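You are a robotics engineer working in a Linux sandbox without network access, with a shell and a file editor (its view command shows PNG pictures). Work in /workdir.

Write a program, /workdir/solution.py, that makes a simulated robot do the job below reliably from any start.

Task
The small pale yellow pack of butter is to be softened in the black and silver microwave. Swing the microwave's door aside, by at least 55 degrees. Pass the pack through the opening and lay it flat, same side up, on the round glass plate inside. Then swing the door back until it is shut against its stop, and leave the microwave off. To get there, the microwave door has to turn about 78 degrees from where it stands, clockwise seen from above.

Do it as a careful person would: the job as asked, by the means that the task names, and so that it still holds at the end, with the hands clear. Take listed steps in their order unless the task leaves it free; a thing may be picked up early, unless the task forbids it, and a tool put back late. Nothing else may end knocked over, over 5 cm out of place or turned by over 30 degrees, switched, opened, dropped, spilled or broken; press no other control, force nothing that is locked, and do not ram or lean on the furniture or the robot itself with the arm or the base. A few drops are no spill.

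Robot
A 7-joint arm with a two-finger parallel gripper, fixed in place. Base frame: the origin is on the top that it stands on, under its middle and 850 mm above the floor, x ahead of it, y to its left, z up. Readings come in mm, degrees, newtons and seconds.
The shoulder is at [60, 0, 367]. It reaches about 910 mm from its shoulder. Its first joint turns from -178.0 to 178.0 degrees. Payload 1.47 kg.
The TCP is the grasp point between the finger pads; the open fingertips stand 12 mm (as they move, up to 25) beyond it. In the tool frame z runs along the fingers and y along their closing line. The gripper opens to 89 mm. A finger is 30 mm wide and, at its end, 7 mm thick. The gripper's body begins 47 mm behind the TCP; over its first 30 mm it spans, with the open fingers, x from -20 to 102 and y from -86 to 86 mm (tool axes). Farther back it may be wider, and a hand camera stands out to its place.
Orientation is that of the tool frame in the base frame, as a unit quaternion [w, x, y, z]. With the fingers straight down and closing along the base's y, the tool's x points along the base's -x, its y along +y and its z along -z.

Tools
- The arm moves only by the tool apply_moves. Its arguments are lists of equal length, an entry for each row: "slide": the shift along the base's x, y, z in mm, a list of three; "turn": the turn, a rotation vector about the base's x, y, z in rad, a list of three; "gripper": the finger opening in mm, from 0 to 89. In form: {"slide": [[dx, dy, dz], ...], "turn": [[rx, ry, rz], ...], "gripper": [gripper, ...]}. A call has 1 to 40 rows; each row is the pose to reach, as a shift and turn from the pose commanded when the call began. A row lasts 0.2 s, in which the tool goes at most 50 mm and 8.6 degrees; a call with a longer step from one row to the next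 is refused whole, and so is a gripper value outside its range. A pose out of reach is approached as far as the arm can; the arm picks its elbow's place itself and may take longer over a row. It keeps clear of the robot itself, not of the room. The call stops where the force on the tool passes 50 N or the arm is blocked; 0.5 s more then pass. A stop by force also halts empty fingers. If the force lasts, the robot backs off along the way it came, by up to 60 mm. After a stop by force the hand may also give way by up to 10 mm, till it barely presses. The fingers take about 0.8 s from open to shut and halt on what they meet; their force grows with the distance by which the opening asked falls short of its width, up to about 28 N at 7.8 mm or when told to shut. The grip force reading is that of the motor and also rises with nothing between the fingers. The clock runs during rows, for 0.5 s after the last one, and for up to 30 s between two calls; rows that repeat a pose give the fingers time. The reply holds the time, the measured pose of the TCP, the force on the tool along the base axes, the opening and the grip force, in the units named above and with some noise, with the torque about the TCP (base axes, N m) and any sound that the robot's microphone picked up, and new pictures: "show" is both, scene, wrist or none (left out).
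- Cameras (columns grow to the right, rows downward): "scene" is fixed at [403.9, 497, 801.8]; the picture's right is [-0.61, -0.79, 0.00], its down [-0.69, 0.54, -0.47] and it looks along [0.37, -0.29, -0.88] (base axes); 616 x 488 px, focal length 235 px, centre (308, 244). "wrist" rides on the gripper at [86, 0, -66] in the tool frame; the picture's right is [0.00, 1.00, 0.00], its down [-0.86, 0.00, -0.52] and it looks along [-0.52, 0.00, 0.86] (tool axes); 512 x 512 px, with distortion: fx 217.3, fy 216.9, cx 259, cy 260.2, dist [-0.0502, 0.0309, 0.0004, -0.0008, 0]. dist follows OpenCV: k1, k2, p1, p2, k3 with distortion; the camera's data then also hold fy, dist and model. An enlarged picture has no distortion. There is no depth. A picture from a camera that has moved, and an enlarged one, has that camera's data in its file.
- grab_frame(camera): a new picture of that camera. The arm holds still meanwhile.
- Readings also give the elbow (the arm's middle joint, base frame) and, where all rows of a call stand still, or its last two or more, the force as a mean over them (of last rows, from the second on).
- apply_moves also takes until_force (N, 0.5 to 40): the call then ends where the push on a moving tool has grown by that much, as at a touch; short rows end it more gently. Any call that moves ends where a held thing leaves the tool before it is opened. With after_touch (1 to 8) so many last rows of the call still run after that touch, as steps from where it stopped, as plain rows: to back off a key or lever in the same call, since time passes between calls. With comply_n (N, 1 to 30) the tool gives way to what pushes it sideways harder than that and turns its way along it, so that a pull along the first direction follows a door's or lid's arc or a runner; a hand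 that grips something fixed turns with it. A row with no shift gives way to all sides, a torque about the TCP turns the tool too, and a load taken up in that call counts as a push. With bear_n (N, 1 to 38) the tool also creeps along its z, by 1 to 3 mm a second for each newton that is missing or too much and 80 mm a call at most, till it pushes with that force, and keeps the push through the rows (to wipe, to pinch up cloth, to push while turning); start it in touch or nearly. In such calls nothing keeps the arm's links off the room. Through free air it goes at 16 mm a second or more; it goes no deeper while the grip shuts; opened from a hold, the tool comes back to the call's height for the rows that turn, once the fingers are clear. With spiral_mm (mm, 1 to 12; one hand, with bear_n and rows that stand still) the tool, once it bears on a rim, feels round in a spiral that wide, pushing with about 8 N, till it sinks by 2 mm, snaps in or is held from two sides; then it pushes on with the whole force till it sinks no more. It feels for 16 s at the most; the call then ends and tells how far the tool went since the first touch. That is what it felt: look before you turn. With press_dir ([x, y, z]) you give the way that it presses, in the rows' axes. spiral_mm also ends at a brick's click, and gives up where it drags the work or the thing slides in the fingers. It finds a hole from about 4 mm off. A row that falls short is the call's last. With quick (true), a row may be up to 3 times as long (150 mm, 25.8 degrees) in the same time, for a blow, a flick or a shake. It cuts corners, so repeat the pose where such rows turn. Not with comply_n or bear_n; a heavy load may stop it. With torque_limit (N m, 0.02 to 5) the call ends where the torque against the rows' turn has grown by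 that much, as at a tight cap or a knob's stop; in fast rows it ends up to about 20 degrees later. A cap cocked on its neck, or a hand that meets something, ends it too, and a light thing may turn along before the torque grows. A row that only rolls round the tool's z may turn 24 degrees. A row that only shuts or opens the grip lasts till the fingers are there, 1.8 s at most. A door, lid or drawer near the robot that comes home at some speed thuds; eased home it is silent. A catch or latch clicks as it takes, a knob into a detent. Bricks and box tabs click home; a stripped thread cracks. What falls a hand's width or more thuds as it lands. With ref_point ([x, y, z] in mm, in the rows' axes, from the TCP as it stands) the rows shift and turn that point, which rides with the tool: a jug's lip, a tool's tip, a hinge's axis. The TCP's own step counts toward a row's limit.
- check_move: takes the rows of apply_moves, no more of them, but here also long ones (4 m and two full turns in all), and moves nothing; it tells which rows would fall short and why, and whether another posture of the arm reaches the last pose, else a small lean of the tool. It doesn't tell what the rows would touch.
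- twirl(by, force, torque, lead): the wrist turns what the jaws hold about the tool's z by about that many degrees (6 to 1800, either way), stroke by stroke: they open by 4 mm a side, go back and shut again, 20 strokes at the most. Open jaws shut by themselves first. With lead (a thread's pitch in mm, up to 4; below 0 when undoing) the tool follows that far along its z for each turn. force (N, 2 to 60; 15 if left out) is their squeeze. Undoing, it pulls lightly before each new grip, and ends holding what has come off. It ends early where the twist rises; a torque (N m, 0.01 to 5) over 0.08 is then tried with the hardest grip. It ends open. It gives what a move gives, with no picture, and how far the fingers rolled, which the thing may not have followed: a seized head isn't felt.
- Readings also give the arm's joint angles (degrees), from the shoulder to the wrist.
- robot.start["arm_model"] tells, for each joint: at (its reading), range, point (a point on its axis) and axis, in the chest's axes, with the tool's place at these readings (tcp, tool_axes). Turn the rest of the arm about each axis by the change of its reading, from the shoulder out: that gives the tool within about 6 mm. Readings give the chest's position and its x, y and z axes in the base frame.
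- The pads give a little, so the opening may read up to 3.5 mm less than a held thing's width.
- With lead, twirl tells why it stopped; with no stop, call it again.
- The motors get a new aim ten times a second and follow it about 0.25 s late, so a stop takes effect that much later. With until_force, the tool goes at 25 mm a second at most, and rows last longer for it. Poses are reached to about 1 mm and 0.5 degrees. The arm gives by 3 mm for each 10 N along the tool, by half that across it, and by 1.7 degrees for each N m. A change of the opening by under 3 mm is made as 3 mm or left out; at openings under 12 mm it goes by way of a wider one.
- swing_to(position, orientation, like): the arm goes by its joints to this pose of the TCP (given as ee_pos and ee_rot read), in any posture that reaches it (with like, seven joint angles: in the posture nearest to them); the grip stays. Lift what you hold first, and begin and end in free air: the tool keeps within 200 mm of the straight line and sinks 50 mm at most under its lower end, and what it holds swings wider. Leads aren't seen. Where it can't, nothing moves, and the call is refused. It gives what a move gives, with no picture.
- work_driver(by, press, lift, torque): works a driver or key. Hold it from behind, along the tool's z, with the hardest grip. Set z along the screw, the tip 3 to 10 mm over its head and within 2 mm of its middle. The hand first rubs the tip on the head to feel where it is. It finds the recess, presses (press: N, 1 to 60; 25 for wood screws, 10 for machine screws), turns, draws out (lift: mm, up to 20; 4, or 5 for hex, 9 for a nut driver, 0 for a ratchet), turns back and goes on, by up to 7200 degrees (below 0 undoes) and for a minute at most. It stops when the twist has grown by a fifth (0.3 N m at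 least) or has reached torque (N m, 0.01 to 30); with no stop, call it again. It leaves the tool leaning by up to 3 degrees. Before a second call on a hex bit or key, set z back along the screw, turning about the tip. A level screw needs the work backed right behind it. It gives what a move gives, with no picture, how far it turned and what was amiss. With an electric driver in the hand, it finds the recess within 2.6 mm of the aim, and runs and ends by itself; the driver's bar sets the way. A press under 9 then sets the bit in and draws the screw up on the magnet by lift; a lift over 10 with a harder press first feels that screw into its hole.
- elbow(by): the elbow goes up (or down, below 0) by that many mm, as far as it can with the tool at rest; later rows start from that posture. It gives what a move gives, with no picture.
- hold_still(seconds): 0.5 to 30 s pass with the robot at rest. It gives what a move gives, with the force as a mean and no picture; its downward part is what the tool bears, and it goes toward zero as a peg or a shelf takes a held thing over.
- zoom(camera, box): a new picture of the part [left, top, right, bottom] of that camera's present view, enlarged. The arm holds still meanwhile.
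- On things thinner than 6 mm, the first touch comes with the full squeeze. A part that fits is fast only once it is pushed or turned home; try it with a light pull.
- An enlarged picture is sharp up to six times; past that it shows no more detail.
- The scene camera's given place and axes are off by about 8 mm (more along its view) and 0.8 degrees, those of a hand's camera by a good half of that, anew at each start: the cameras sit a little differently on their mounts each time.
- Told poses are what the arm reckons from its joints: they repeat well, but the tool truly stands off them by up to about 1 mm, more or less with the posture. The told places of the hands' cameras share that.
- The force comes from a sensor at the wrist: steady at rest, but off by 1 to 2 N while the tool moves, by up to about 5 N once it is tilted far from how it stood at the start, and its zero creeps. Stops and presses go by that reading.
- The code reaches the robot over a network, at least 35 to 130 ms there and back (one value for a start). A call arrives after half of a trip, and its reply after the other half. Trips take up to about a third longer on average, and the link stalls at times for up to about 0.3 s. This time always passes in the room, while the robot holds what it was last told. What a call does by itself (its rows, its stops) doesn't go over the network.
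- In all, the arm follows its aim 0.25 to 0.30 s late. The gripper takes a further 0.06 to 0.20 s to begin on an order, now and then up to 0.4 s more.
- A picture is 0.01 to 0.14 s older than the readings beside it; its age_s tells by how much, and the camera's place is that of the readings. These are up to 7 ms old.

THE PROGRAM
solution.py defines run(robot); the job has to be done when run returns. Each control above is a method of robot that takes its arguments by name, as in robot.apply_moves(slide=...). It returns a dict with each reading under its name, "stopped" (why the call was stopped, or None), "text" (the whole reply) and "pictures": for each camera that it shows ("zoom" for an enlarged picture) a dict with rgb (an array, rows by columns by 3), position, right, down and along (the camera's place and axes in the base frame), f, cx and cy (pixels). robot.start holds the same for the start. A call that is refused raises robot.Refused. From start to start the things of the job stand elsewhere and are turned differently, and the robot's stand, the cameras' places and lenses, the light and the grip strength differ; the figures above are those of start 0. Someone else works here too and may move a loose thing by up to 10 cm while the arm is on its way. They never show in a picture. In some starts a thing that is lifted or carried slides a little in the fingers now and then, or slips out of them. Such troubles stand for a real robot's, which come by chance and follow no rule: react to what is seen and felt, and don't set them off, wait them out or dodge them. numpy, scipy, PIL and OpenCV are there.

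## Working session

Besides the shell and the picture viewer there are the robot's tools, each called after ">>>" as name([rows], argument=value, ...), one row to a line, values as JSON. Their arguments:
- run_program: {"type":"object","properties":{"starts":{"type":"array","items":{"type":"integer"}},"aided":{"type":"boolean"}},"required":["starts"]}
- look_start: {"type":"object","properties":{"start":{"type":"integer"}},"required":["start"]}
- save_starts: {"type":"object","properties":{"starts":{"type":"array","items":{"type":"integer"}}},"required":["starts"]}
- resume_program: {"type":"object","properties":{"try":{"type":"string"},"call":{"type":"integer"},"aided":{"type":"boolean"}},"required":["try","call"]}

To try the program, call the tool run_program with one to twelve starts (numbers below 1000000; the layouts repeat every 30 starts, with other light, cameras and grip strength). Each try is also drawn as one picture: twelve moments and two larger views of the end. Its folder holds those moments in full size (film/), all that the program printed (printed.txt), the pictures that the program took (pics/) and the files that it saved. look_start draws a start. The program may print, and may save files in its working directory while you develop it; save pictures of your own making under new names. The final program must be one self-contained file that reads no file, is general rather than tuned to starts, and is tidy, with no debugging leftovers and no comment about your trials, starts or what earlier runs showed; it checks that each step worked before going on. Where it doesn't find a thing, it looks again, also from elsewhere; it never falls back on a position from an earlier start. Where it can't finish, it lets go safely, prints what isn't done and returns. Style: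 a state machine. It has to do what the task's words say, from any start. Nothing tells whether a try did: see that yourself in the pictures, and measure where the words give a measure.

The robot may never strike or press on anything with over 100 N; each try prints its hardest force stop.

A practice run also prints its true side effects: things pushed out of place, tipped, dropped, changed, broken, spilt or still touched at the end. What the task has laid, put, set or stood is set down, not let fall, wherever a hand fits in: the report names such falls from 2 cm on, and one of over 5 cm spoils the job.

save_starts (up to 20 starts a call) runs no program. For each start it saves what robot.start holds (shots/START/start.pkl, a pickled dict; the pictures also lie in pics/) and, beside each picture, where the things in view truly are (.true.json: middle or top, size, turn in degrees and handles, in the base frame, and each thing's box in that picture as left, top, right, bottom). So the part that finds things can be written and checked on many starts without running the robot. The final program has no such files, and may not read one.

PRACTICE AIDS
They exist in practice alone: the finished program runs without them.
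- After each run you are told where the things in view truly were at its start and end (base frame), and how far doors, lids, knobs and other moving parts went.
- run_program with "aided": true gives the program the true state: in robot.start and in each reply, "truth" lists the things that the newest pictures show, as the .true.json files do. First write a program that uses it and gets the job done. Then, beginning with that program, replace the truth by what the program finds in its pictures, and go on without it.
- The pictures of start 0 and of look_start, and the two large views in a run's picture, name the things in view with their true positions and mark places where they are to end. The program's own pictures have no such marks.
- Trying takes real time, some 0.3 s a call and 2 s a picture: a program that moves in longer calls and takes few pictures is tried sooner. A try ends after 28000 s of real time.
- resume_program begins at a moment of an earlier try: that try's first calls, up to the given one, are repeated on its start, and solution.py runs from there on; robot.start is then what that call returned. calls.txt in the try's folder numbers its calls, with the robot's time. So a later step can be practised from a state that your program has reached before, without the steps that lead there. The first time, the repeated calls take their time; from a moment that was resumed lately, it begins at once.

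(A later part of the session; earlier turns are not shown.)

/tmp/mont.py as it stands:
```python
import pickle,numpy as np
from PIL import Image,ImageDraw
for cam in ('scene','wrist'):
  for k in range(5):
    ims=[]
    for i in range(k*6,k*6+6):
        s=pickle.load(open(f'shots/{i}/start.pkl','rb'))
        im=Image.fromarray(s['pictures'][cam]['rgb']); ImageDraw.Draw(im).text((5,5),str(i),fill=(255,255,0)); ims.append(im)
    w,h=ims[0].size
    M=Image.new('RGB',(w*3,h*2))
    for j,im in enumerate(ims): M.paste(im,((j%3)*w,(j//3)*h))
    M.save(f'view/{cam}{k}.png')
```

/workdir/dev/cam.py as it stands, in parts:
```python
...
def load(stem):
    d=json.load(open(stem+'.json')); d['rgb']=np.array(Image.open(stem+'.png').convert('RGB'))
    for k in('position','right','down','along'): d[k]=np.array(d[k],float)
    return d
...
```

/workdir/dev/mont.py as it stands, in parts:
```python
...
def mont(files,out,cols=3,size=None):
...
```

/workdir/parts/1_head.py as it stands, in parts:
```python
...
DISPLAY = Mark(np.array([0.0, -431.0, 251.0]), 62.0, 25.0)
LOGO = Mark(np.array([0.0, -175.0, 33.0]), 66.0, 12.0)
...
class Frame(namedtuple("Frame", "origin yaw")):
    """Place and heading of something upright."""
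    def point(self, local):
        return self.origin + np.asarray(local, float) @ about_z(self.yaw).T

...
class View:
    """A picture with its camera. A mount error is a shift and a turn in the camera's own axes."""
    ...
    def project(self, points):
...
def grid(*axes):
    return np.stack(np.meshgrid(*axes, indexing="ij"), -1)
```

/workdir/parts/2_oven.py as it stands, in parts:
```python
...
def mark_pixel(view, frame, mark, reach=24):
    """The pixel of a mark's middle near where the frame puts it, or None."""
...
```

```bash
cd /workdir && ls -R parts dev | head -50 && cat parts/1_head.py parts/2_oven.py
```

```text
dev:
base.py
cam.py
kin.py
mont.py
stereo.py
t_oven.py

parts:
1_head.py
2_oven.py
"""Put the pack of butter on the microwave's glass plate and shut the door.

Lengths are in mm, angles in degrees, forces in N. The oven frame has its origin
on the worktop under the door's hinge, x into the oven, y along the front away
from the handle, and z up.
"""
from collections import namedtuple

import cv2
import numpy as np
from scipy.optimize import least_squares, minimize
from scipy.spatial import cKDTree
from scipy.spatial.transform import Rotation

# The microwave, in the oven frame. A mark is a bright print on the black front.
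Mark = namedtuple("Mark", "middle width height")
DISPLAY = Mark(np.array([0.0, -431.0, 251.0]), 62.0, 25.0)
LOGO = Mark(np.array([0.0, -175.0, 33.0]), 66.0, 12.0)
HANDLE = np.array([-38.0, -347.0, 228.0])
FRONT_WIDTH, FRONT_HEIGHT, DOOR_WIDTH, DOOR_THICKNESS = 484.0, 290.0, 373.0, 28.0
PLATE, PLATE_RADIUS = np.array([194.0, -195.0, 52.0]), 150.0
DOOR_OPEN = 78.0

PACK = np.array([100.0, 65.0, 40.0])

UP = np.array([0.0, 0.0, 1.0])
SHOULDER = np.array([60.0, 0.0, 367.0])
HAND_CAMERA = np.array([86.0, 0.0, -66.0])


# ---------------------------------------------------------------- geometry

def about_z(angle):
    return Rotation.from_euler("z", angle, degrees=True).as_matrix()


def toward(heading):
    return about_z(heading)[:, 0]


def heading_of(vector):
    return float(np.degrees(np.arctan2(vector[1], vector[0])))


def azimuth(point):
    """Heading of a point as the shoulder sees it."""
    return heading_of(point - SHOULDER)


def wrap(angle, period=360.0):
    return (angle + period / 2) % period - period / 2


def level(point, z):
    return np.array([point[0], point[1], z], float)


def aim(heading, pitch, roll=0.0):
    """Tool axes for fingers that point along a heading, pitched down, the camera on top."""
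    along = np.cos(np.radians(pitch)) * toward(heading) - np.sin(np.radians(pitch)) * UP
    across = toward(heading - 90)
    return np.column_stack([np.cross(across, along), across, along]) @ about_z(roll)


class Frame(namedtuple("Frame", "origin yaw")):
    """Place and heading of something upright."""

    def point(self, local):
        return self.origin + np.asarray(local, float) @ about_z(self.yaw).T

    def local(self, point):
        return (np.asarray(point, float) - self.origin) @ about_z(self.yaw)

    def turned(self, angle):
        return Frame(self.origin, self.yaw + angle)


class View:
    """A picture with its camera. A mount error is a shift and a turn in the camera's own axes."""

    def __init__(self, picture, mount=np.zeros(6)):
        self.picture, self.rgb = picture, picture["rgb"]
        told = np.column_stack([picture["right"], picture["down"], picture["along"]])
        self.position = np.asarray(picture["position"]) + told @ mount[:3]
        self.axes = told @ Rotation.from_rotvec(mount[3:], degrees=True).as_matrix()
        self.focal = np.array([picture["f"], picture.get("fy", picture["f"])])
        self.centre = np.array([picture["cx"], picture["cy"]]) - 0.5
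        self.dist = np.array(picture.get("dist", np.zeros(5)), float)

    def project(self, points):
        seen = (np.asarray(points) - self.position) @ self.axes
        xy = np.clip(seen[..., :2] / np.maximum(seen[..., 2:], 1e-3), -5, 5)
        x, y = xy[..., 0], xy[..., 1]
        k1, k2, p1, p2, k3 = self.dist
        r2 = x * x + y * y
        gain = 1 + r2 * (k1 + r2 * (k2 + r2 * k3))
        bent = np.stack([x * gain + 2 * p1 * x * y + p2 * (r2 + 2 * x * x),
                         y * gain + 2 * p2 * x * y + p1 * (r2 + 2 * y * y)], -1)
        return bent * self.focal + self.centre

    def rays(self, pixels):
        pixels = np.asarray(pixels, float)
        bent = ((pixels - self.centre) / self.focal).reshape(-1, 1, 2)
        xy = cv2.undistortPoints(bent, np.eye(3), self.dist)[:, 0]
        return (np.column_stack([xy, np.ones(len(xy))]) @ self.axes.T).reshape(pixels.shape[:-1] + (3,))

    def at_height(self, pixels, z):
        """Where the rays of these pixels meet a level plane below the camera."""
        rays = self.rays(pixels)
        return self.position + rays * (z - self.position[2]) / np.minimum(rays[..., 2:], -0.02)


def sample(image, pixels):
    """Interpolated values of a one-channel image; NaN outside of it."""
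    pixels = np.asarray(pixels, np.float32)
    flat = pixels.reshape(-1, pixels.shape[-2], 2)
    values = cv2.remap(image, flat, None, cv2.INTER_LINEAR, borderValue=float("nan"))
    return values.reshape(pixels.shape[:-1])


def grid(*axes):
    return np.stack(np.meshgrid(*axes, indexing="ij"), -1)


# ---------------------------------------------------------------- finding the microwave

def whiteness(view):
    return view.rgb[..., 1:].min(-1).astype(np.float32)


def display_spots(view):
    """Places where cyan light could be the display, the brightest first."""
    rgb = view.rgb.astype(int)
    cyan = rgb[..., 1:].min(-1) - rgb[..., 0]
    glow = (cyan > 18) & (rgb[..., 2] > 100)
    count, labels = cv2.connectedComponents(cv2.dilate(glow.astype(np.uint8), np.ones((7, 7), np.uint8)))
    spots = []
    for label in range(1, count):
        rows, columns = np.nonzero(glow & (labels == label))
        spot = view.at_height([columns.mean(), rows.mean()], DISPLAY.middle[2])
        if len(rows) >= 6 and np.linalg.norm(spot - SHOULDER) < 1200:
            spots.append((cyan[rows, columns].sum(), spot))
    return [spot for _, spot in sorted(spots, key=lambda s: -s[0])[:5]]


def mark_contrast(view, white, frame, mark, shifts):
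    """How much brighter than its black ground a mark is, for each of its possible shifts."""
    along = np.linspace(-0.4, 0.4, 9) * mark.width
    inside = grid([0], along, [0]).reshape(-1, 3)
    around = np.vstack([grid([0], along[::2], [-mark.height, mark.height]).reshape(-1, 3),
                        grid([0], [-mark.width / 2 - 11, mark.width / 2 + 11], [0]).reshape(-1, 3)])
    points = mark.middle + shifts[:, None] + np.vstack([inside, around])
    values = sample(white, view.project(frame.point(points)))
    bright = np.sort(values[:, :len(inside)], 1)[:, 1:-2].mean(1)
    dark = np.sort(values[:, len(inside):], 1)[:, -4:].mean(1)
    return np.nan_to_num(bright - 1.5 * dark, nan=-255)


def best_shift(view, white, frame, mark, reach):
    steps = np.arange(-reach, reach + 1, 3.0)
    shifts = grid([0], steps, steps).reshape(-1, 3)
    contrast = mark_contrast(view, white, frame, mark, shifts)
    return contrast.max(), shifts[contrast.argmax()]


def spot_oven(view):
    """A rough oven frame from the display and the door's logo in one view, or None."""
    white = cv2.GaussianBlur(whiteness(view), (0, 0), 0.8)
    best, found = 25.0, None
    for spot in display_spots(view):
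        for yaw in heading_of(spot - view.position) + np.arange(-75, 75, 1.5):
            frame = Frame(spot - about_z(yaw) @ DISPLAY.middle, yaw)
            score = min(best_shift(view, white, frame, LOGO, 12)[0],
                        best_shift(view, white, frame, DISPLAY, 6)[0])
            if score > best:
                best, found = score, frame
    return found


def mark_pixel(view, frame, mark, reach=24):
    """The pixel of a mark's middle near where the frame puts it, or None."""
    white = whiteness(view)
    contrast, shift = best_shift(view, cv2.GaussianBlur(white, (0, 0), 0.8), frame, mark, reach)
    if contrast < 20:
        return None
    middle = mark.middle + shift
    half_width, half_height = mark.width / 2 + 10, mark.height / 2 + 7
    patch = grid([0], np.arange(-half_width, half_width + 0.1), np.arange(-half_height, half_height + 0.1))[0]
    for _ in range(3):
        values = np.nan_to_num(sample(white, view.project(frame.point(middle + patch))))
        weight = np.clip(values / np.percentile(values, 95) - 0.4, 0, 0.3)
        middle = middle + (patch * weight[..., None]).sum((0, 1)) / weight.sum()
    return view.project(frame.point(middle))


def fit_oven(pictures, frame):
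    """The oven frame and the hand camera's mount error that best explain the marks, or None."""
    sights = []
    for picture in pictures:
        for mark in (DISPLAY, LOGO):
            pixel = mark_pixel(View(picture), frame, mark)
            if pixel is not None:
                sights.append((picture, mark, pixel))
    if min(sum(seen is mark for _, seen, _ in sights) for mark in (DISPLAY, LOGO)) < 2:
        return None
    likely_error = np.array([2.5, 2.5, 4.5, 0.4, 0.4, 0.4])

    def misses(x):
        oven = Frame(level(x, 0), x[2])
        pixels = [View(picture, x[3:]).project(oven.point(mark.middle)) - pixel
                  for picture, mark, pixel in sights]
        return np.concatenate([np.ravel(pixels) / 0.5, x[3:] / likely_error])

    fit = least_squares(misses, np.r_[frame.origin[:2], frame.yaw, np.zeros(6)])
    if np.abs(fit.fun).max() > 6:
        return None
    return Frame(level(fit.x, 0), fit.x[2]), fit.x[3:]
```

```bash
cd /workdir && cat dev/base.py dev/stereo.py dev/t_oven.py dev/mont.py dev/kin.py; cat solution.py
```

```text
import numpy as np
from scipy.spatial.transform import Rotation as Rot
np.set_printoptions(precision=1,suppress=True,linewidth=160)
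def aim(head,pitch):
    h,p=np.radians([head,pitch])
    z=np.array([np.cos(h)*np.cos(p),np.sin(h)*np.cos(p),-np.sin(p)])
    y=np.array([np.sin(h),-np.cos(h),0]); return np.c_[np.cross(y,z),y,z]
class Arm:
    def __init__(s,robot):
        s.r=robot; s.take(robot.start); s.g=float(robot.start['grip_width'])
    def take(s,rep):
        s.rep=rep; s.p=np.array(rep['ee_pos'],float); q=rep['ee_rot']; s.R=Rot.from_quat([q[1],q[2],q[3],q[0]]).as_matrix(); return rep
    def rows(s,poses,step,turn):
        out=[];p0,R0=s.p,s.R
        for p,R in poses:
            p=np.array(p,float);rv=Rot.from_matrix(R@R0.T).as_rotvec()
            n=max(1,int(np.ceil(max(np.linalg.norm(p-p0)/step,np.degrees(np.linalg.norm(rv))/turn))))
            for k in range(1,n+1): out.append((p0+(p-p0)*k/n,Rot.from_rotvec(rv*k/n).as_matrix()@R0))
            p0,R0=p,R
        return out
    def go(s,poses,g=None,step=40,turn=7.5,tag='',touch=False,**kw):
        if g is not None: s.g=g
        rows=s.rows(poses,step,turn)
        while rows:
            part,rows=rows[:40],rows[40:]
            rep=s.take(s.r.apply_moves(slide=[(p-s.p).tolist() for p,R in part],turn=[Rot.from_matrix(R@s.R.T).as_rotvec().tolist() for p,R in part],gripper=[s.g]*len(part),**kw))
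            if rep['stopped']: break
        print(tag,rep['clock'],s.p,'err',s.p-poses[-1][0],'F',rep['wrist_force'],'g',rep['grip_width'],rep['finger_force'],'q',np.round(rep['joint angles']).astype(int),'STOP' if rep['stopped'] else '',[e[:60] for e in extra(rep) if not e.startswith('stopped in')])
        if rep['stopped'] and not touch: raise SystemExit(rep['stopped'])
        return rep
    def swing(s,p,R,like=None):
        q=Rot.from_matrix(R).as_quat()
        kw={} if like is None else dict(like=[float(a) for a in like])
        rep=s.take(s.r.swing_to(position=[float(a) for a in p],orientation=[q[3],q[0],q[1],q[2]],**kw)); print('swing',rep['clock'],s.p,rep['joint angles']); return rep
    def check(s,p,R):
        return s.r.check_move(slide=[(np.array(p)-s.p).tolist()],turn=[Rot.from_matrix(R@s.R.T).as_rotvec().tolist()],gripper=[s.g])
def rz(d): return Rot.from_euler('z',d,degrees=True).as_matrix()
def truth(rep,name):
    for t in rep.get('truth',[]):
        if t['name']==name: return t
def oven_truth(robot):
    d=truth(robot.start,'microwave door'); v=np.array(d['handles'][0][:2])-d['pivot'][:2]
    yaw=round(np.degrees(np.arctan2(v[1],v[0])-np.arctan2(-347,-38)))
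    return np.array([*d['pivot'][:2],0.]),(yaw+180)%360-180
def extra(rep):
    return [l for l in rep['text'].split('\n') if l.split(':')[0] not in('clock','ee_pos','ee_rot','wrist_force','grip_width','finger_force','joint angles','elbow','chest position','chest axes','torque','mean force') and not l.startswith('joints allow')]
import sys,pickle,time;sys.path.insert(0,'/workdir/dev')
from cam import *;from mont import mont
from scipy.spatial.transform import Rotation as Rot
def rz(d): return Rot.from_euler('z',d,degrees=True).as_matrix()
def hand_mask():
    m=np.full((512,512),255,'u1')
    for poly in ([(0,395),(70,385),(135,295),(172,305),(175,365),(115,470),(0,512)],[(512,395),(440,380),(372,295),(335,300),(330,365),(385,470),(512,512)],[(0,425),(512,425),(512,512),(0,512)]):
        cv2.fillPoly(m,[np.array(poly)],0)
    return m
def sweep(views,ref=0):
    r=views[ref]; m=hand_mask()
    G=[np.log(cv2.GaussianBlur(v['rgb'].astype('f4'),(0,0),.8)+25) for v in views]
    G=[g-cv2.GaussianBlur(g,(0,0),3) for g in G]
    uv=np.stack(np.meshgrid(np.arange(512),np.arange(512)),-1).reshape(-1,2)
    D=ray(r,uv).reshape(512,512,3)
    D8=cv2.resize(D,(64,64),interpolation=cv2.INTER_AREA)
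    box=lambda x:cv2.blur(x.sum(-1),(7,7))
    a=G[ref];aa=box(a*a)
    hs=np.r_[-900,-600,-400,-300,-200,-150,-110,-80,-60,-45,-30,-20,np.arange(-12,220,4.)]
    S=[]
    for h in hs:
        t=(h-r['position'][2])/np.minimum(D8[...,2:],-.05); P=r['position']+D8*t
        sc=[]
        for k,v in enumerate(views):
            if k==ref: continue
            mp=cv2.resize(np.nan_to_num(project(v,P),nan=-99).astype('f4'),(512,512),interpolation=cv2.INTER_LINEAR)
            b=cv2.remap(G[k],mp,None,cv2.INTER_LINEAR); ok=cv2.remap(m,mp,None,cv2.INTER_NEAREST)>0
            s=box(a*b)/np.sqrt((aa+1.5e-3)*(box(b*b)+1.5e-3)); sc.append(np.where(ok,s,np.nan))
        sc=np.array(sc); n=np.isfinite(sc).sum(0)
        S.append(np.where(n>=2,np.nansum(sc,0)/np.maximum(n,1),0))
    S=np.array(S);k=S.argmax(0);best=S.max(0);h=hs[k]
    low=S[hs<=8].max(0)
    good=(best>.7)&(best>low+.15)&(m>0)&(h>15)&(h<hs[-1])
    good[:6]=good[:,:6]=good[:,-6:]=False
    P=r['position']+D*((h-r['position'][2])/np.minimum(D[...,2],-.05))[...,None]
    return P,good,h,best
if __name__=='__main__':
    ims=[]
    for f in sys.argv[1:]:
        d=pickle.load(open(f+'/data.pkl','rb'));V=[d['views']['b%d'%k] for k in range(4)]
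        t=time.time();pts=[]
        for ref in (0,2):
            P,good,h,best=sweep(V,ref);pts.append(P[good])
        P=(np.vstack(pts)-d['H'])@rz(d['yaw'])+[654,593,0];print(time.time()-t,len(P))
        im=np.zeros((440,520,3),'u1')
        for y in range(-300,200,50): cv2.line(im,(0,150-y),(520,150-y),(40,40,40))
        for x in range(150,700,50): cv2.line(im,(x-150,0),(x-150,440),(40,40,40))
        P=P[np.argsort(P[:,2])];u=(P[:,0]-150).astype(int);v=(150-P[:,1]).astype(int);ok=(u>=0)&(u<520)&(v>=0)&(v<440)
        im[v[ok],u[ok]]=cv2.applyColorMap(np.clip(P[ok,2]*1.6,0,255).astype('u1')[:,None],cv2.COLORMAP_TURBO)[:,0,::-1]
        ims.append(im)
        q=P[(P[:,0]>260)&(P[:,0]<330)&(P[:,1]>-110)&(P[:,1]<-40)&(P[:,2]>55)];print('handle',np.percentile(q[:,1:],[1,10,50,90,99],axis=0).round().T)
    mont(ims,'/workdir/view/m.png',3 if len(ims)>4 else 2)
import glob,pickle,time
exec(''.join(open(f).read() for f in sorted(glob.glob('/workdir/parts/[12]_*.py'))))
np.set_printoptions(precision=1,suppress=True,linewidth=170)
E=[]
for f in sorted(glob.glob('/workdir/runs/010_*/data.pkl')):
    d=pickle.load(open(f,'rb'));T=Frame(d['H'],d['yaw']);V=d['views']
    err=lambda F:None if F is None else np.r_[T.local(F.point(HANDLE))[:2]-HANDLE[:2],wrap(F.yaw-T.yaw)]
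    t=time.time();F=spot_oven(View(V['search']));t=time.time()-t
    sp=display_spots(View(d['start']['scene']))
    s=f[-11:-9]+f' {t:.1f}s rough {err(F)} scene {[int(np.linalg.norm(T.local(p)-DISPLAY.middle)) for p in sp]}'
    F=F or T;row=[]
    for names in(('search','in'),('search','in','out'),('search','in','out','near')):
        r=fit_oven([V[n] for n in names],F);s+=f' | {r and err(r[0])}';row.append(err(r[0]) if r else [np.nan]*3)
    print(s,r and r[1],''.join('01'[mark_pixel(View(V[n]),F,m) is not None] for n in('search','in','out','near') for m in(DISPLAY,LOGO)));E.append(row)
print(np.nanmean(E,0),np.nanstd(E,0),V['in']['keys'])
import sys
from PIL import Image,ImageDraw
def mont(files,out,cols=3,size=None):
    ims=[]
    for f in files:
        im=Image.open(f).convert('RGB') if isinstance(f,str) else Image.fromarray(f)
        if size: im=im.resize((size,int(im.height*size/im.width)),Image.LANCZOS)
        if isinstance(f,str): ImageDraw.Draw(im).text((4,4),'/'.join(f.split('/')[-3:]),fill=(255,255,0))
        ims.append(im)
    w=max(i.width for i in ims);h=max(i.height for i in ims);cols=min(cols,len(ims))
    M=Image.new('RGB',(w*cols,h*((len(ims)+cols-1)//cols)))
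    for j,im in enumerate(ims): M.paste(im,((j%cols)*w,(j//cols)*h))
    M.save(out)
if __name__=='__main__':
    mont(sys.argv[3:],'/workdir/view/m.png',int(sys.argv[1]),int(sys.argv[2]) or None)
import pickle,numpy as np
from scipy.spatial.transform import Rotation as Rot
from scipy.optimize import least_squares
S=pickle.load(open('/workdir/shots/0/start.pkl','rb')); M=S['arm_model']
CH=np.array([0,0,367.2])
AT=np.array(M['at']);RG=np.array(M['range']);PT=np.array(M['point'])+CH;AX=np.array(M['axis']);AX/=np.linalg.norm(AX,axis=1)[:,None]
TCP=np.array(M['tcp'])+CH;TA=Rot.from_matrix(np.array(M['tool_axes']).T).as_matrix()
def fk(q,pts=False):
    R=np.eye(3);t=np.zeros(3);P=[]
    for i in range(7):
        P.append(R@PT[i]+t)
        Ri=Rot.from_rotvec(AX[i]*np.radians(q[i]-AT[i])).as_matrix()
        t=R@(PT[i]-Ri@PT[i])+t;R=R@Ri
    if pts: return R@TCP+t,R@TA,np.array(P)
    return R@TCP+t,R@TA
def ik(p,R,q0,w=0.02):
    def f(q):
        a,b=fk(q)
        return np.r_[a-p,300*Rot.from_matrix(b@R.T).as_rotvec(),w*(q-q0)]
    r=least_squares(f,np.clip(q0,RG[:,0]+1,RG[:,1]-1),bounds=(RG[:,0],RG[:,1]))
    return r.x,np.linalg.norm(r.fun[:6])
def aim(head,pitch):
    h,p=np.radians([head,pitch])
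    z=np.array([np.cos(h)*np.cos(p),np.sin(h)*np.cos(p),-np.sin(p)])
    y=np.array([np.sin(h),-np.cos(h),0]); return np.c_[np.cross(y,z),y,z]
if __name__=='__main__':
    np.set_printoptions(precision=0,suppress=True,linewidth=150)
    print(fk(np.zeros(7),True))
    for p,h,pt in [((515,20,22),0,30),((550,280,22),25,30),((616,246,151),0,20),((616,246,151),0,45),((780,365,75),26,30),((820,365,75),25,30),((820,365,75),25,20),((820,365,75),25,36),((400,250,300),0,20),((330,520,280),-78,90),((330,520,280),12,90)]:
        q,e=ik(np.array(p,float),aim(h,pt),np.array([np.degrees(np.arctan2(p[1],p[0]-60)),20,0,80,0,0,0]))
        P=fk(q,True)[2]
        print(p,h,pt,'q',q,'err %.1f'%e,'elbow',P[3],'wrist',P[4])
import numpy as np
from scipy.spatial.transform import Rotation as Rot
np.set_printoptions(precision=1,suppress=True,linewidth=160)
def aim(head,pitch):
    h,p=np.radians([head,pitch])
    z=np.array([np.cos(h)*np.cos(p),np.sin(h)*np.cos(p),-np.sin(p)])
    y=np.array([np.sin(h),-np.cos(h),0]); return np.c_[np.cross(y,z),y,z]
class Arm:
    def __init__(s,robot):
        s.r=robot; s.take(robot.start); s.g=float(robot.start['grip_width'])
    def take(s,rep):
        s.rep=rep; s.p=np.array(rep['ee_pos'],float); q=rep['ee_rot']; s.R=Rot.from_quat([q[1],q[2],q[3],q[0]]).as_matrix(); return rep
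    def rows(s,poses,step,turn):
        out=[];p0,R0=s.p,s.R
        for p,R in poses:
            p=np.array(p,float);rv=Rot.from_matrix(R@R0.T).as_rotvec()
            n=max(1,int(np.ceil(max(np.linalg.norm(p-p0)/step,np.degrees(np.linalg.norm(rv))/turn))))
            for k in range(1,n+1): out.append((p0+(p-p0)*k/n,Rot.from_rotvec(rv*k/n).as_matrix()@R0))
            p0,R0=p,R
        return out
    def go(s,poses,g=None,step=40,turn=7.5,tag='',touch=False,**kw):
        if g is not None: s.g=g
        rows=s.rows(poses,step,turn)
        while rows:
            part,rows=rows[:40],rows[40:]
            rep=s.take(s.r.apply_moves(slide=[(p-s.p).tolist() for p,R in part],turn=[Rot.from_matrix(R@s.R.T).as_rotvec().tolist() for p,R in part],gripper=[s.g]*len(part),**kw))
            if rep['stopped']: break
        print(tag,rep['clock'],s.p,'err',s.p-poses[-1][0],'F',rep['wrist_force'],'g',rep['grip_width'],rep['finger_force'],'q',np.round(rep['joint angles']).astype(int),'STOP' if rep['stopped'] else '',[e[:60] for e in extra(rep) if not e.startswith('stopped in')])
        if rep['stopped'] and not touch: raise SystemExit(rep['stopped'])
        return rep
    def swing(s,p,R,like=None):
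        q=Rot.from_matrix(R).as_quat()
        kw={} if like is None else dict(like=[float(a) for a in like])
        rep=s.take(s.r.swing_to(position=[float(a) for a in p],orientation=[q[3],q[0],q[1],q[2]],**kw)); print('swing',rep['clock'],s.p,rep['joint angles']); return rep
    def check(s,p,R):
        return s.r.check_move(slide=[(np.array(p)-s.p).tolist()],turn=[Rot.from_matrix(R@s.R.T).as_rotvec().tolist()],gripper=[s.g])
def rz(d): return Rot.from_euler('z',d,degrees=True).as_matrix()
def truth(rep,name):
    for t in rep.get('truth',[]):
        if t['name']==name: return t
def oven_truth(robot):
    d=truth(robot.start,'microwave door'); v=np.array(d['handles'][0][:2])-d['pivot'][:2]
    yaw=round(np.degrees(np.arctan2(v[1],v[0])-np.arctan2(-347,-38)))
    return np.array([*d['pivot'][:2],0.]),(yaw+180)%360-180
def extra(rep):
    return [l for l in rep['text'].split('\n') if l.split(':')[0] not in('clock','ee_pos','ee_rot','wrist_force','grip_width','finger_force','joint angles','elbow','chest position','chest axes','torque','mean force') and not l.startswith('joints allow')]
import pickle,builtins
def run(robot):
    global print
    print=lambda *a,**k:None
    a=Arm(robot)
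    H,yaw=oven_truth(robot)
    W=lambda x,y,z:H+rz(yaw)@np.array([x-654,y-593,z],float)
    az=lambda p:np.degrees(np.arctan2(p[1],p[0]-60))
    flip=np.diag([-1.,-1,1]); out={'H':H,'yaw':yaw,'views':{},'start':robot.start['pictures']}
    def shot(n):
        r=robot.grab_frame(camera='wrist'); a.take(r) if 'ee_pos' in r else None; out['views'][n]=dict(r['pictures']['wrist'],p=a.p,R=a.R,truth=r['truth'],q=a.rep['joint angles'],keys=list(r))
    go=a.go
    go([((a.p[0],a.p[1],420),a.R)],g=15)
    z=az(W(654,300,0))+np.random.default_rng(int(abs(a.p[0])*10)).uniform(-25,25)
    p=np.array([60,0,420])+rz(z)@[420,0,0]
    a.swing(p,aim(z-15,62)@flip,like=[z,0,0,120,0,40,-160]); shot('search')
    go([(W(480,290,370),aim(yaw,60)@flip)]); shot('in')
    p=W(470,290,370); a.swing(p,aim(yaw+5,58),like=[az(p),0,0,120,0,50,20]); shot('out')
    go([(W(530,240,320),aim(yaw,70))],g=45); shot('near')
    go([(W(450,200,340),aim(yaw,70))],g=89)
    b=np.array(truth(robot.start,'butter pack')['centre']); out['b']=truth(robot.start,'butter pack')
    h=az(b); r=np.hypot(b[0]-60,b[1]); rc=np.clip(r,420,470)
    R=aim(h,77+np.degrees(np.arctan2(rc-r,340)))
    for k,(u,v) in enumerate([(40,60),(-40,60),(-40,-40),(40,-40)]):
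        c=np.array([60,0,350])+rz(h)@[rc+u,v,0]
        go([(c-R@[86,0,-66],R)]); shot('b%d'%k)
    pickle.dump(out,open('data.pkl','wb'))
```

```bash
cd /workdir && cat > dev/calib.py <<'EOF'
import glob,pickle,time
exec(''.join(open(f).read() for f in sorted(glob.glob('/workdir/parts/[12]_*.py'))))
np.set_printoptions(precision=1,suppress=True,linewidth=170)
S=[];D=[]
for i,f in enumerate(sorted(glob.glob('/workdir/runs/010_*/data.pkl'))):
    d=pickle.load(open(f,'rb'));T=Frame(d['H'],d['yaw']);V=d['views'];D.append(T)
    for n in('search','in','out','near'):
        for j,m in enumerate((DISPLAY,LOGO)):
            px=mark_pixel(View(V[n]),T,m)
            if px is not None: S.append((i,n,j,V[n],px))
le=np.array([2.5,2.5,4.5,.4,.4,.4])
def f(x):
    M=x[:6].reshape(2,3);c=x[6:8];mo=x[8:].reshape(-1,6)
    return np.r_[np.ravel([View(p,mo[i]).project(D[i].point(M[j]))+c-px for i,n,j,p,px in S])/.5,(mo/le).ravel(),c/.3]
r=least_squares(f,np.r_[DISPLAY.middle,LOGO.middle,0,0,np.zeros(6*len(D))],loss='soft_l1')
print(r.x[:8]);print(r.x[8:].reshape(-1,6));print(r.x[8:].reshape(-1,6).mean(0),r.x[8:].reshape(-1,6).std(0))
res=r.fun[:2*len(S)].reshape(-1,2)*.5
for n in('search','in','out','near'):
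    for j in(0,1):
        e=np.array([res[k] for k,s in enumerate(S) if s[1]==n and s[2]==j]); 
        if len(e): print(n,j,len(e),np.round(e.mean(0),2).tolist(),np.round(e.std(0),2).tolist(),np.abs(e).max().round(2))
EOF
python3 dev/calib.py
```

```text
[  -0.7 -432.4  249.5   -1.1 -180.9   39.6   -0.     0.1]
[[-1.3  4.3  0.3  0.1 -0.2 -0.3]
 [ 1.4  2.9 -7.   0.2 -0.5  0. ]
 [-0.7 -3.5  4.  -0.3  0.6 -0.4]
 [ 0.  -3.9  3.7  0.1  0.4  0.2]
 [ 1.  -2.4  3.  -0.7 -0.2 -0.2]
 [-1.3  0.6 -0.8 -0.1  0.6  0.1]
 [ 5.6 -0.6 -1.2  0.7  0.4  0.1]
 [ 0.4  4.5 -2.8  0.8 -0.8  0.3]
 [ 0.3 -0.7  0.9  0.   0.1  0.1]
 [-1.7 -0.3  3.9 -0.4  0.3 -0.2]
 [ 0.5 -5.4 -0.8  0.4 -0.9  0.2]
 [-3.7 -0.8 -1.4  0.1 -0.  -0.4]]
[ 0.  -0.5  0.1  0.1 -0.  -0. ] [2.1 3.  3.1 0.4 0.5 0.2]
search 0 12 [-0.0, -0.07] [0.3, 0.21] 0.88
search 1 12 [-0.0, -0.02] [0.19, 0.18] 0.44
in 0 12 [-0.09, 0.02] [0.42, 0.23] 1.11
in 1 12 [-0.03, 0.04] [0.81, 0.25] 1.75
out 0 12 [0.11, -0.03] [0.45, 0.25] 0.86
out 1 8 [-0.02, 0.05] [0.74, 0.46] 1.21
near 0 12 [-0.01, 0.02] [0.18, 0.13] 0.4
```

```bash
cd /workdir && sed -i 's/DISPLAY = Mark(np.array(\[0.0, -431.0, 251.0\])/DISPLAY = Mark(np.array([-0.7, -432.4, 249.5])/; s/LOGO = Mark(np.array(\[0.0, -175.0, 33.0\])/LOGO = Mark(np.array([-1.0, -181.0, 39.5])/' parts/1_head.py && python3 dev/t_oven.py && cat > dev/patch.py <<'EOF'
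import glob,pickle,sys;sys.path.insert(0,'dev');from mont import mont
exec(''.join(open(f).read() for f in sorted(glob.glob('/workdir/parts/[12]_*.py'))))
ims=[]
for i,f in enumerate(sorted(glob.glob('/workdir/runs/010_*/data.pkl'))):
    d=pickle.load(open(f,'rb'));T=Frame(d['H'],d['yaw']);V=d['views']
    for n in('search','in','out'):
        for m in (DISPLAY,LOGO):
            v=View(V[n]);P=grid([0],np.arange(70,-70,-.8),np.arange(35,-35,-.8))[0].transpose(1,0,2)
            px=v.project(T.point(m.middle+P)).astype('f4')
            ims.append(cv2.remap(v.rgb,px,None,cv2.INTER_LINEAR))
mont(ims,'view/m.png',6)
EOF
python3 dev/patch.py
```

```text
33 0.1s rough [-1.   4.3 -1.1] scene [47] | [-0.8  2.   0.3] | [1.1 0.3 0.1] | [1.2 0.3 0.2] [-1.3  2.  -0.7 -0.3 -0.2 -0.4] 11111110
37 0.1s rough [-6.5  8.4 -0.9] scene [] | [ 0.1  5.6 -1. ] | [-0.   2.3 -0. ] | [ 0.   2.4 -0. ] [ 0.1  1.8 -4.7  0.1 -0.3 -0.2] 11111110
38 0.1s rough [-0.7 -4.4  0.4] scene [22] | [-6.  -2.  -0.1] | [-0.9  0.5 -0.1] | [-1.   0.4 -0.1] [-1.2 -2.3  5.2 -0.1  0.7 -0.4] 11111110
40 0.1s rough [22.  -8.9  0.2] scene [10] | [ 0.1 -2.6  0.6] | [13.9 -7.7  0.2] | None None 11111010
41 0.1s rough [-1.8 -2.3 -1.7] scene [8] | [-0.4 -0.9  0.6] | [-0.5  0.6 -0.2] | [-0.6  0.7 -0.4] [ 1.1 -1.5  4.1 -0.5 -0.2 -0. ] 11111110
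44 0.1s rough [-2.2 -4.   1.9] scene [1150, 14] | [ 1.1 -1.4  0.1] | [-0.4 -0.1  0.2] | [-0.4 -0.3  0.3] [-2.2  1.  -0.8  0.   0.7  0.1] 11111110
46 0.1s rough [16.3 -6.6 -1.3] scene [8] | [ 0.4 -3.8 -0.9] | [ 0.4  0.8 -0.5] | [ 0.4  0.8 -0.5] [ 4.9 -1.9 -0.9  0.4  0.5  0.3] 11111000
51 0.1s rough [2.3 5.7 0.6] scene [23] | [ 0.9  4.8 -0.1] | [ 1.6  3.  -0.1] | [ 1.3  3.2 -0.3] [-2.   0.2  0.2  0.1 -0.1 -0.1] 11111010
54 0.1s rough [-0.6 -3.4  2.2] scene [11] | [ 0.6 -2.8  0.3] | [ 0.2 -1.4  0.3] | [ 0.2 -1.5  0.4] [ 0.4 -0.4 -0.6  0.1  0.1  0.1] 11111010
55 0.1s rough [-4.6 -4.8  0.7] scene [5] | [ 0.1 -1.4  0.2] | [ 0.2 -2.1  0.1] | [ 0. -2. -0.] [-0.7  0.8  1.9 -0.2  0.   0. ] 11111010
57 0.1s rough [13.2 10.5  1. ] scene [6] | [4.8 3.7 0.1] | [-0.5  1.5  0.1] | [-0.5  1.5  0.1] [-1.5 -4.8  1.6  0.6 -0.4  0.1] 11111000
58 0.1s rough [-6.1  3.1  1.4] scene [9] | [ 1.3  1.2 -0.2] | [-0.7 -0.6 -0.3] | [-0.3 -0.8 -0.1] [-4.1 -0.1 -1.6  0.2 -0.  -0.3] 11111110
[[ 0.2  0.2 -0. ]
 [ 1.2 -0.3 -0. ]
 [ 0.   0.4 -0. ]] [[2.3 3.  0.5]
 [3.9 2.6 0.2]
 [0.7 1.5 0.3]] ['stopped', 'text', 'taken', 'truth', 'pictures']
```

View /workdir/view/m.png

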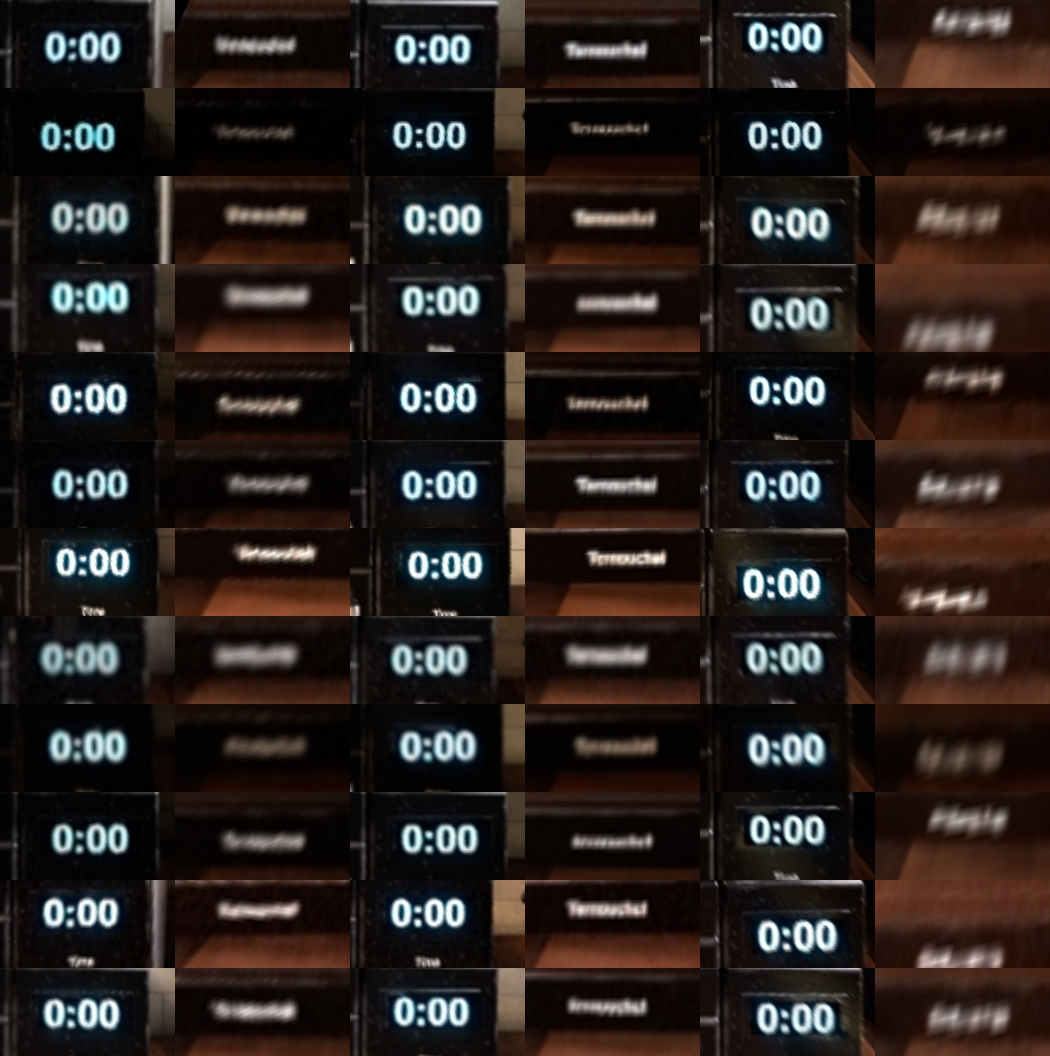

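```bash
cd /workdir && cat > dev/patch2.py <<'EOF'
import glob,pickle,sys,json;sys.path.insert(0,'dev');from mont import mont
exec(''.join(open(f).read() for f in sorted(glob.glob('/workdir/parts/[12]_*.py'))))
ims=[]
for i,f in enumerate(sorted(glob.glob('/workdir/runs/010_*/data.pkl'))):
    d=pickle.load(open(f,'rb'));V=d['views'];b=np.array(d['b']['centre'])
    if i==0: print(d['b'])
    for p,h in((V['b0'],70),(d['start']['scene'],35)):
        v=View(p);c=v.project(b)
        ims.append(cv2.resize(cv2.getRectSubPix(v.rgb,(2*h,2*h),tuple(c)),(200,200),interpolation=cv2.INTER_CUBIC))
mont(ims,'view/m.png',6)
EOF
python3 dev/patch2.py
```

```text
{'name': 'butter pack', 'centre': [298.0, -459.0, 20.0], 'size': [100.0, 65.0, 40.0], 'yaw': 48.0, 'tilt': 0, 'foot_top_z': [0.0, 40.0]}
```

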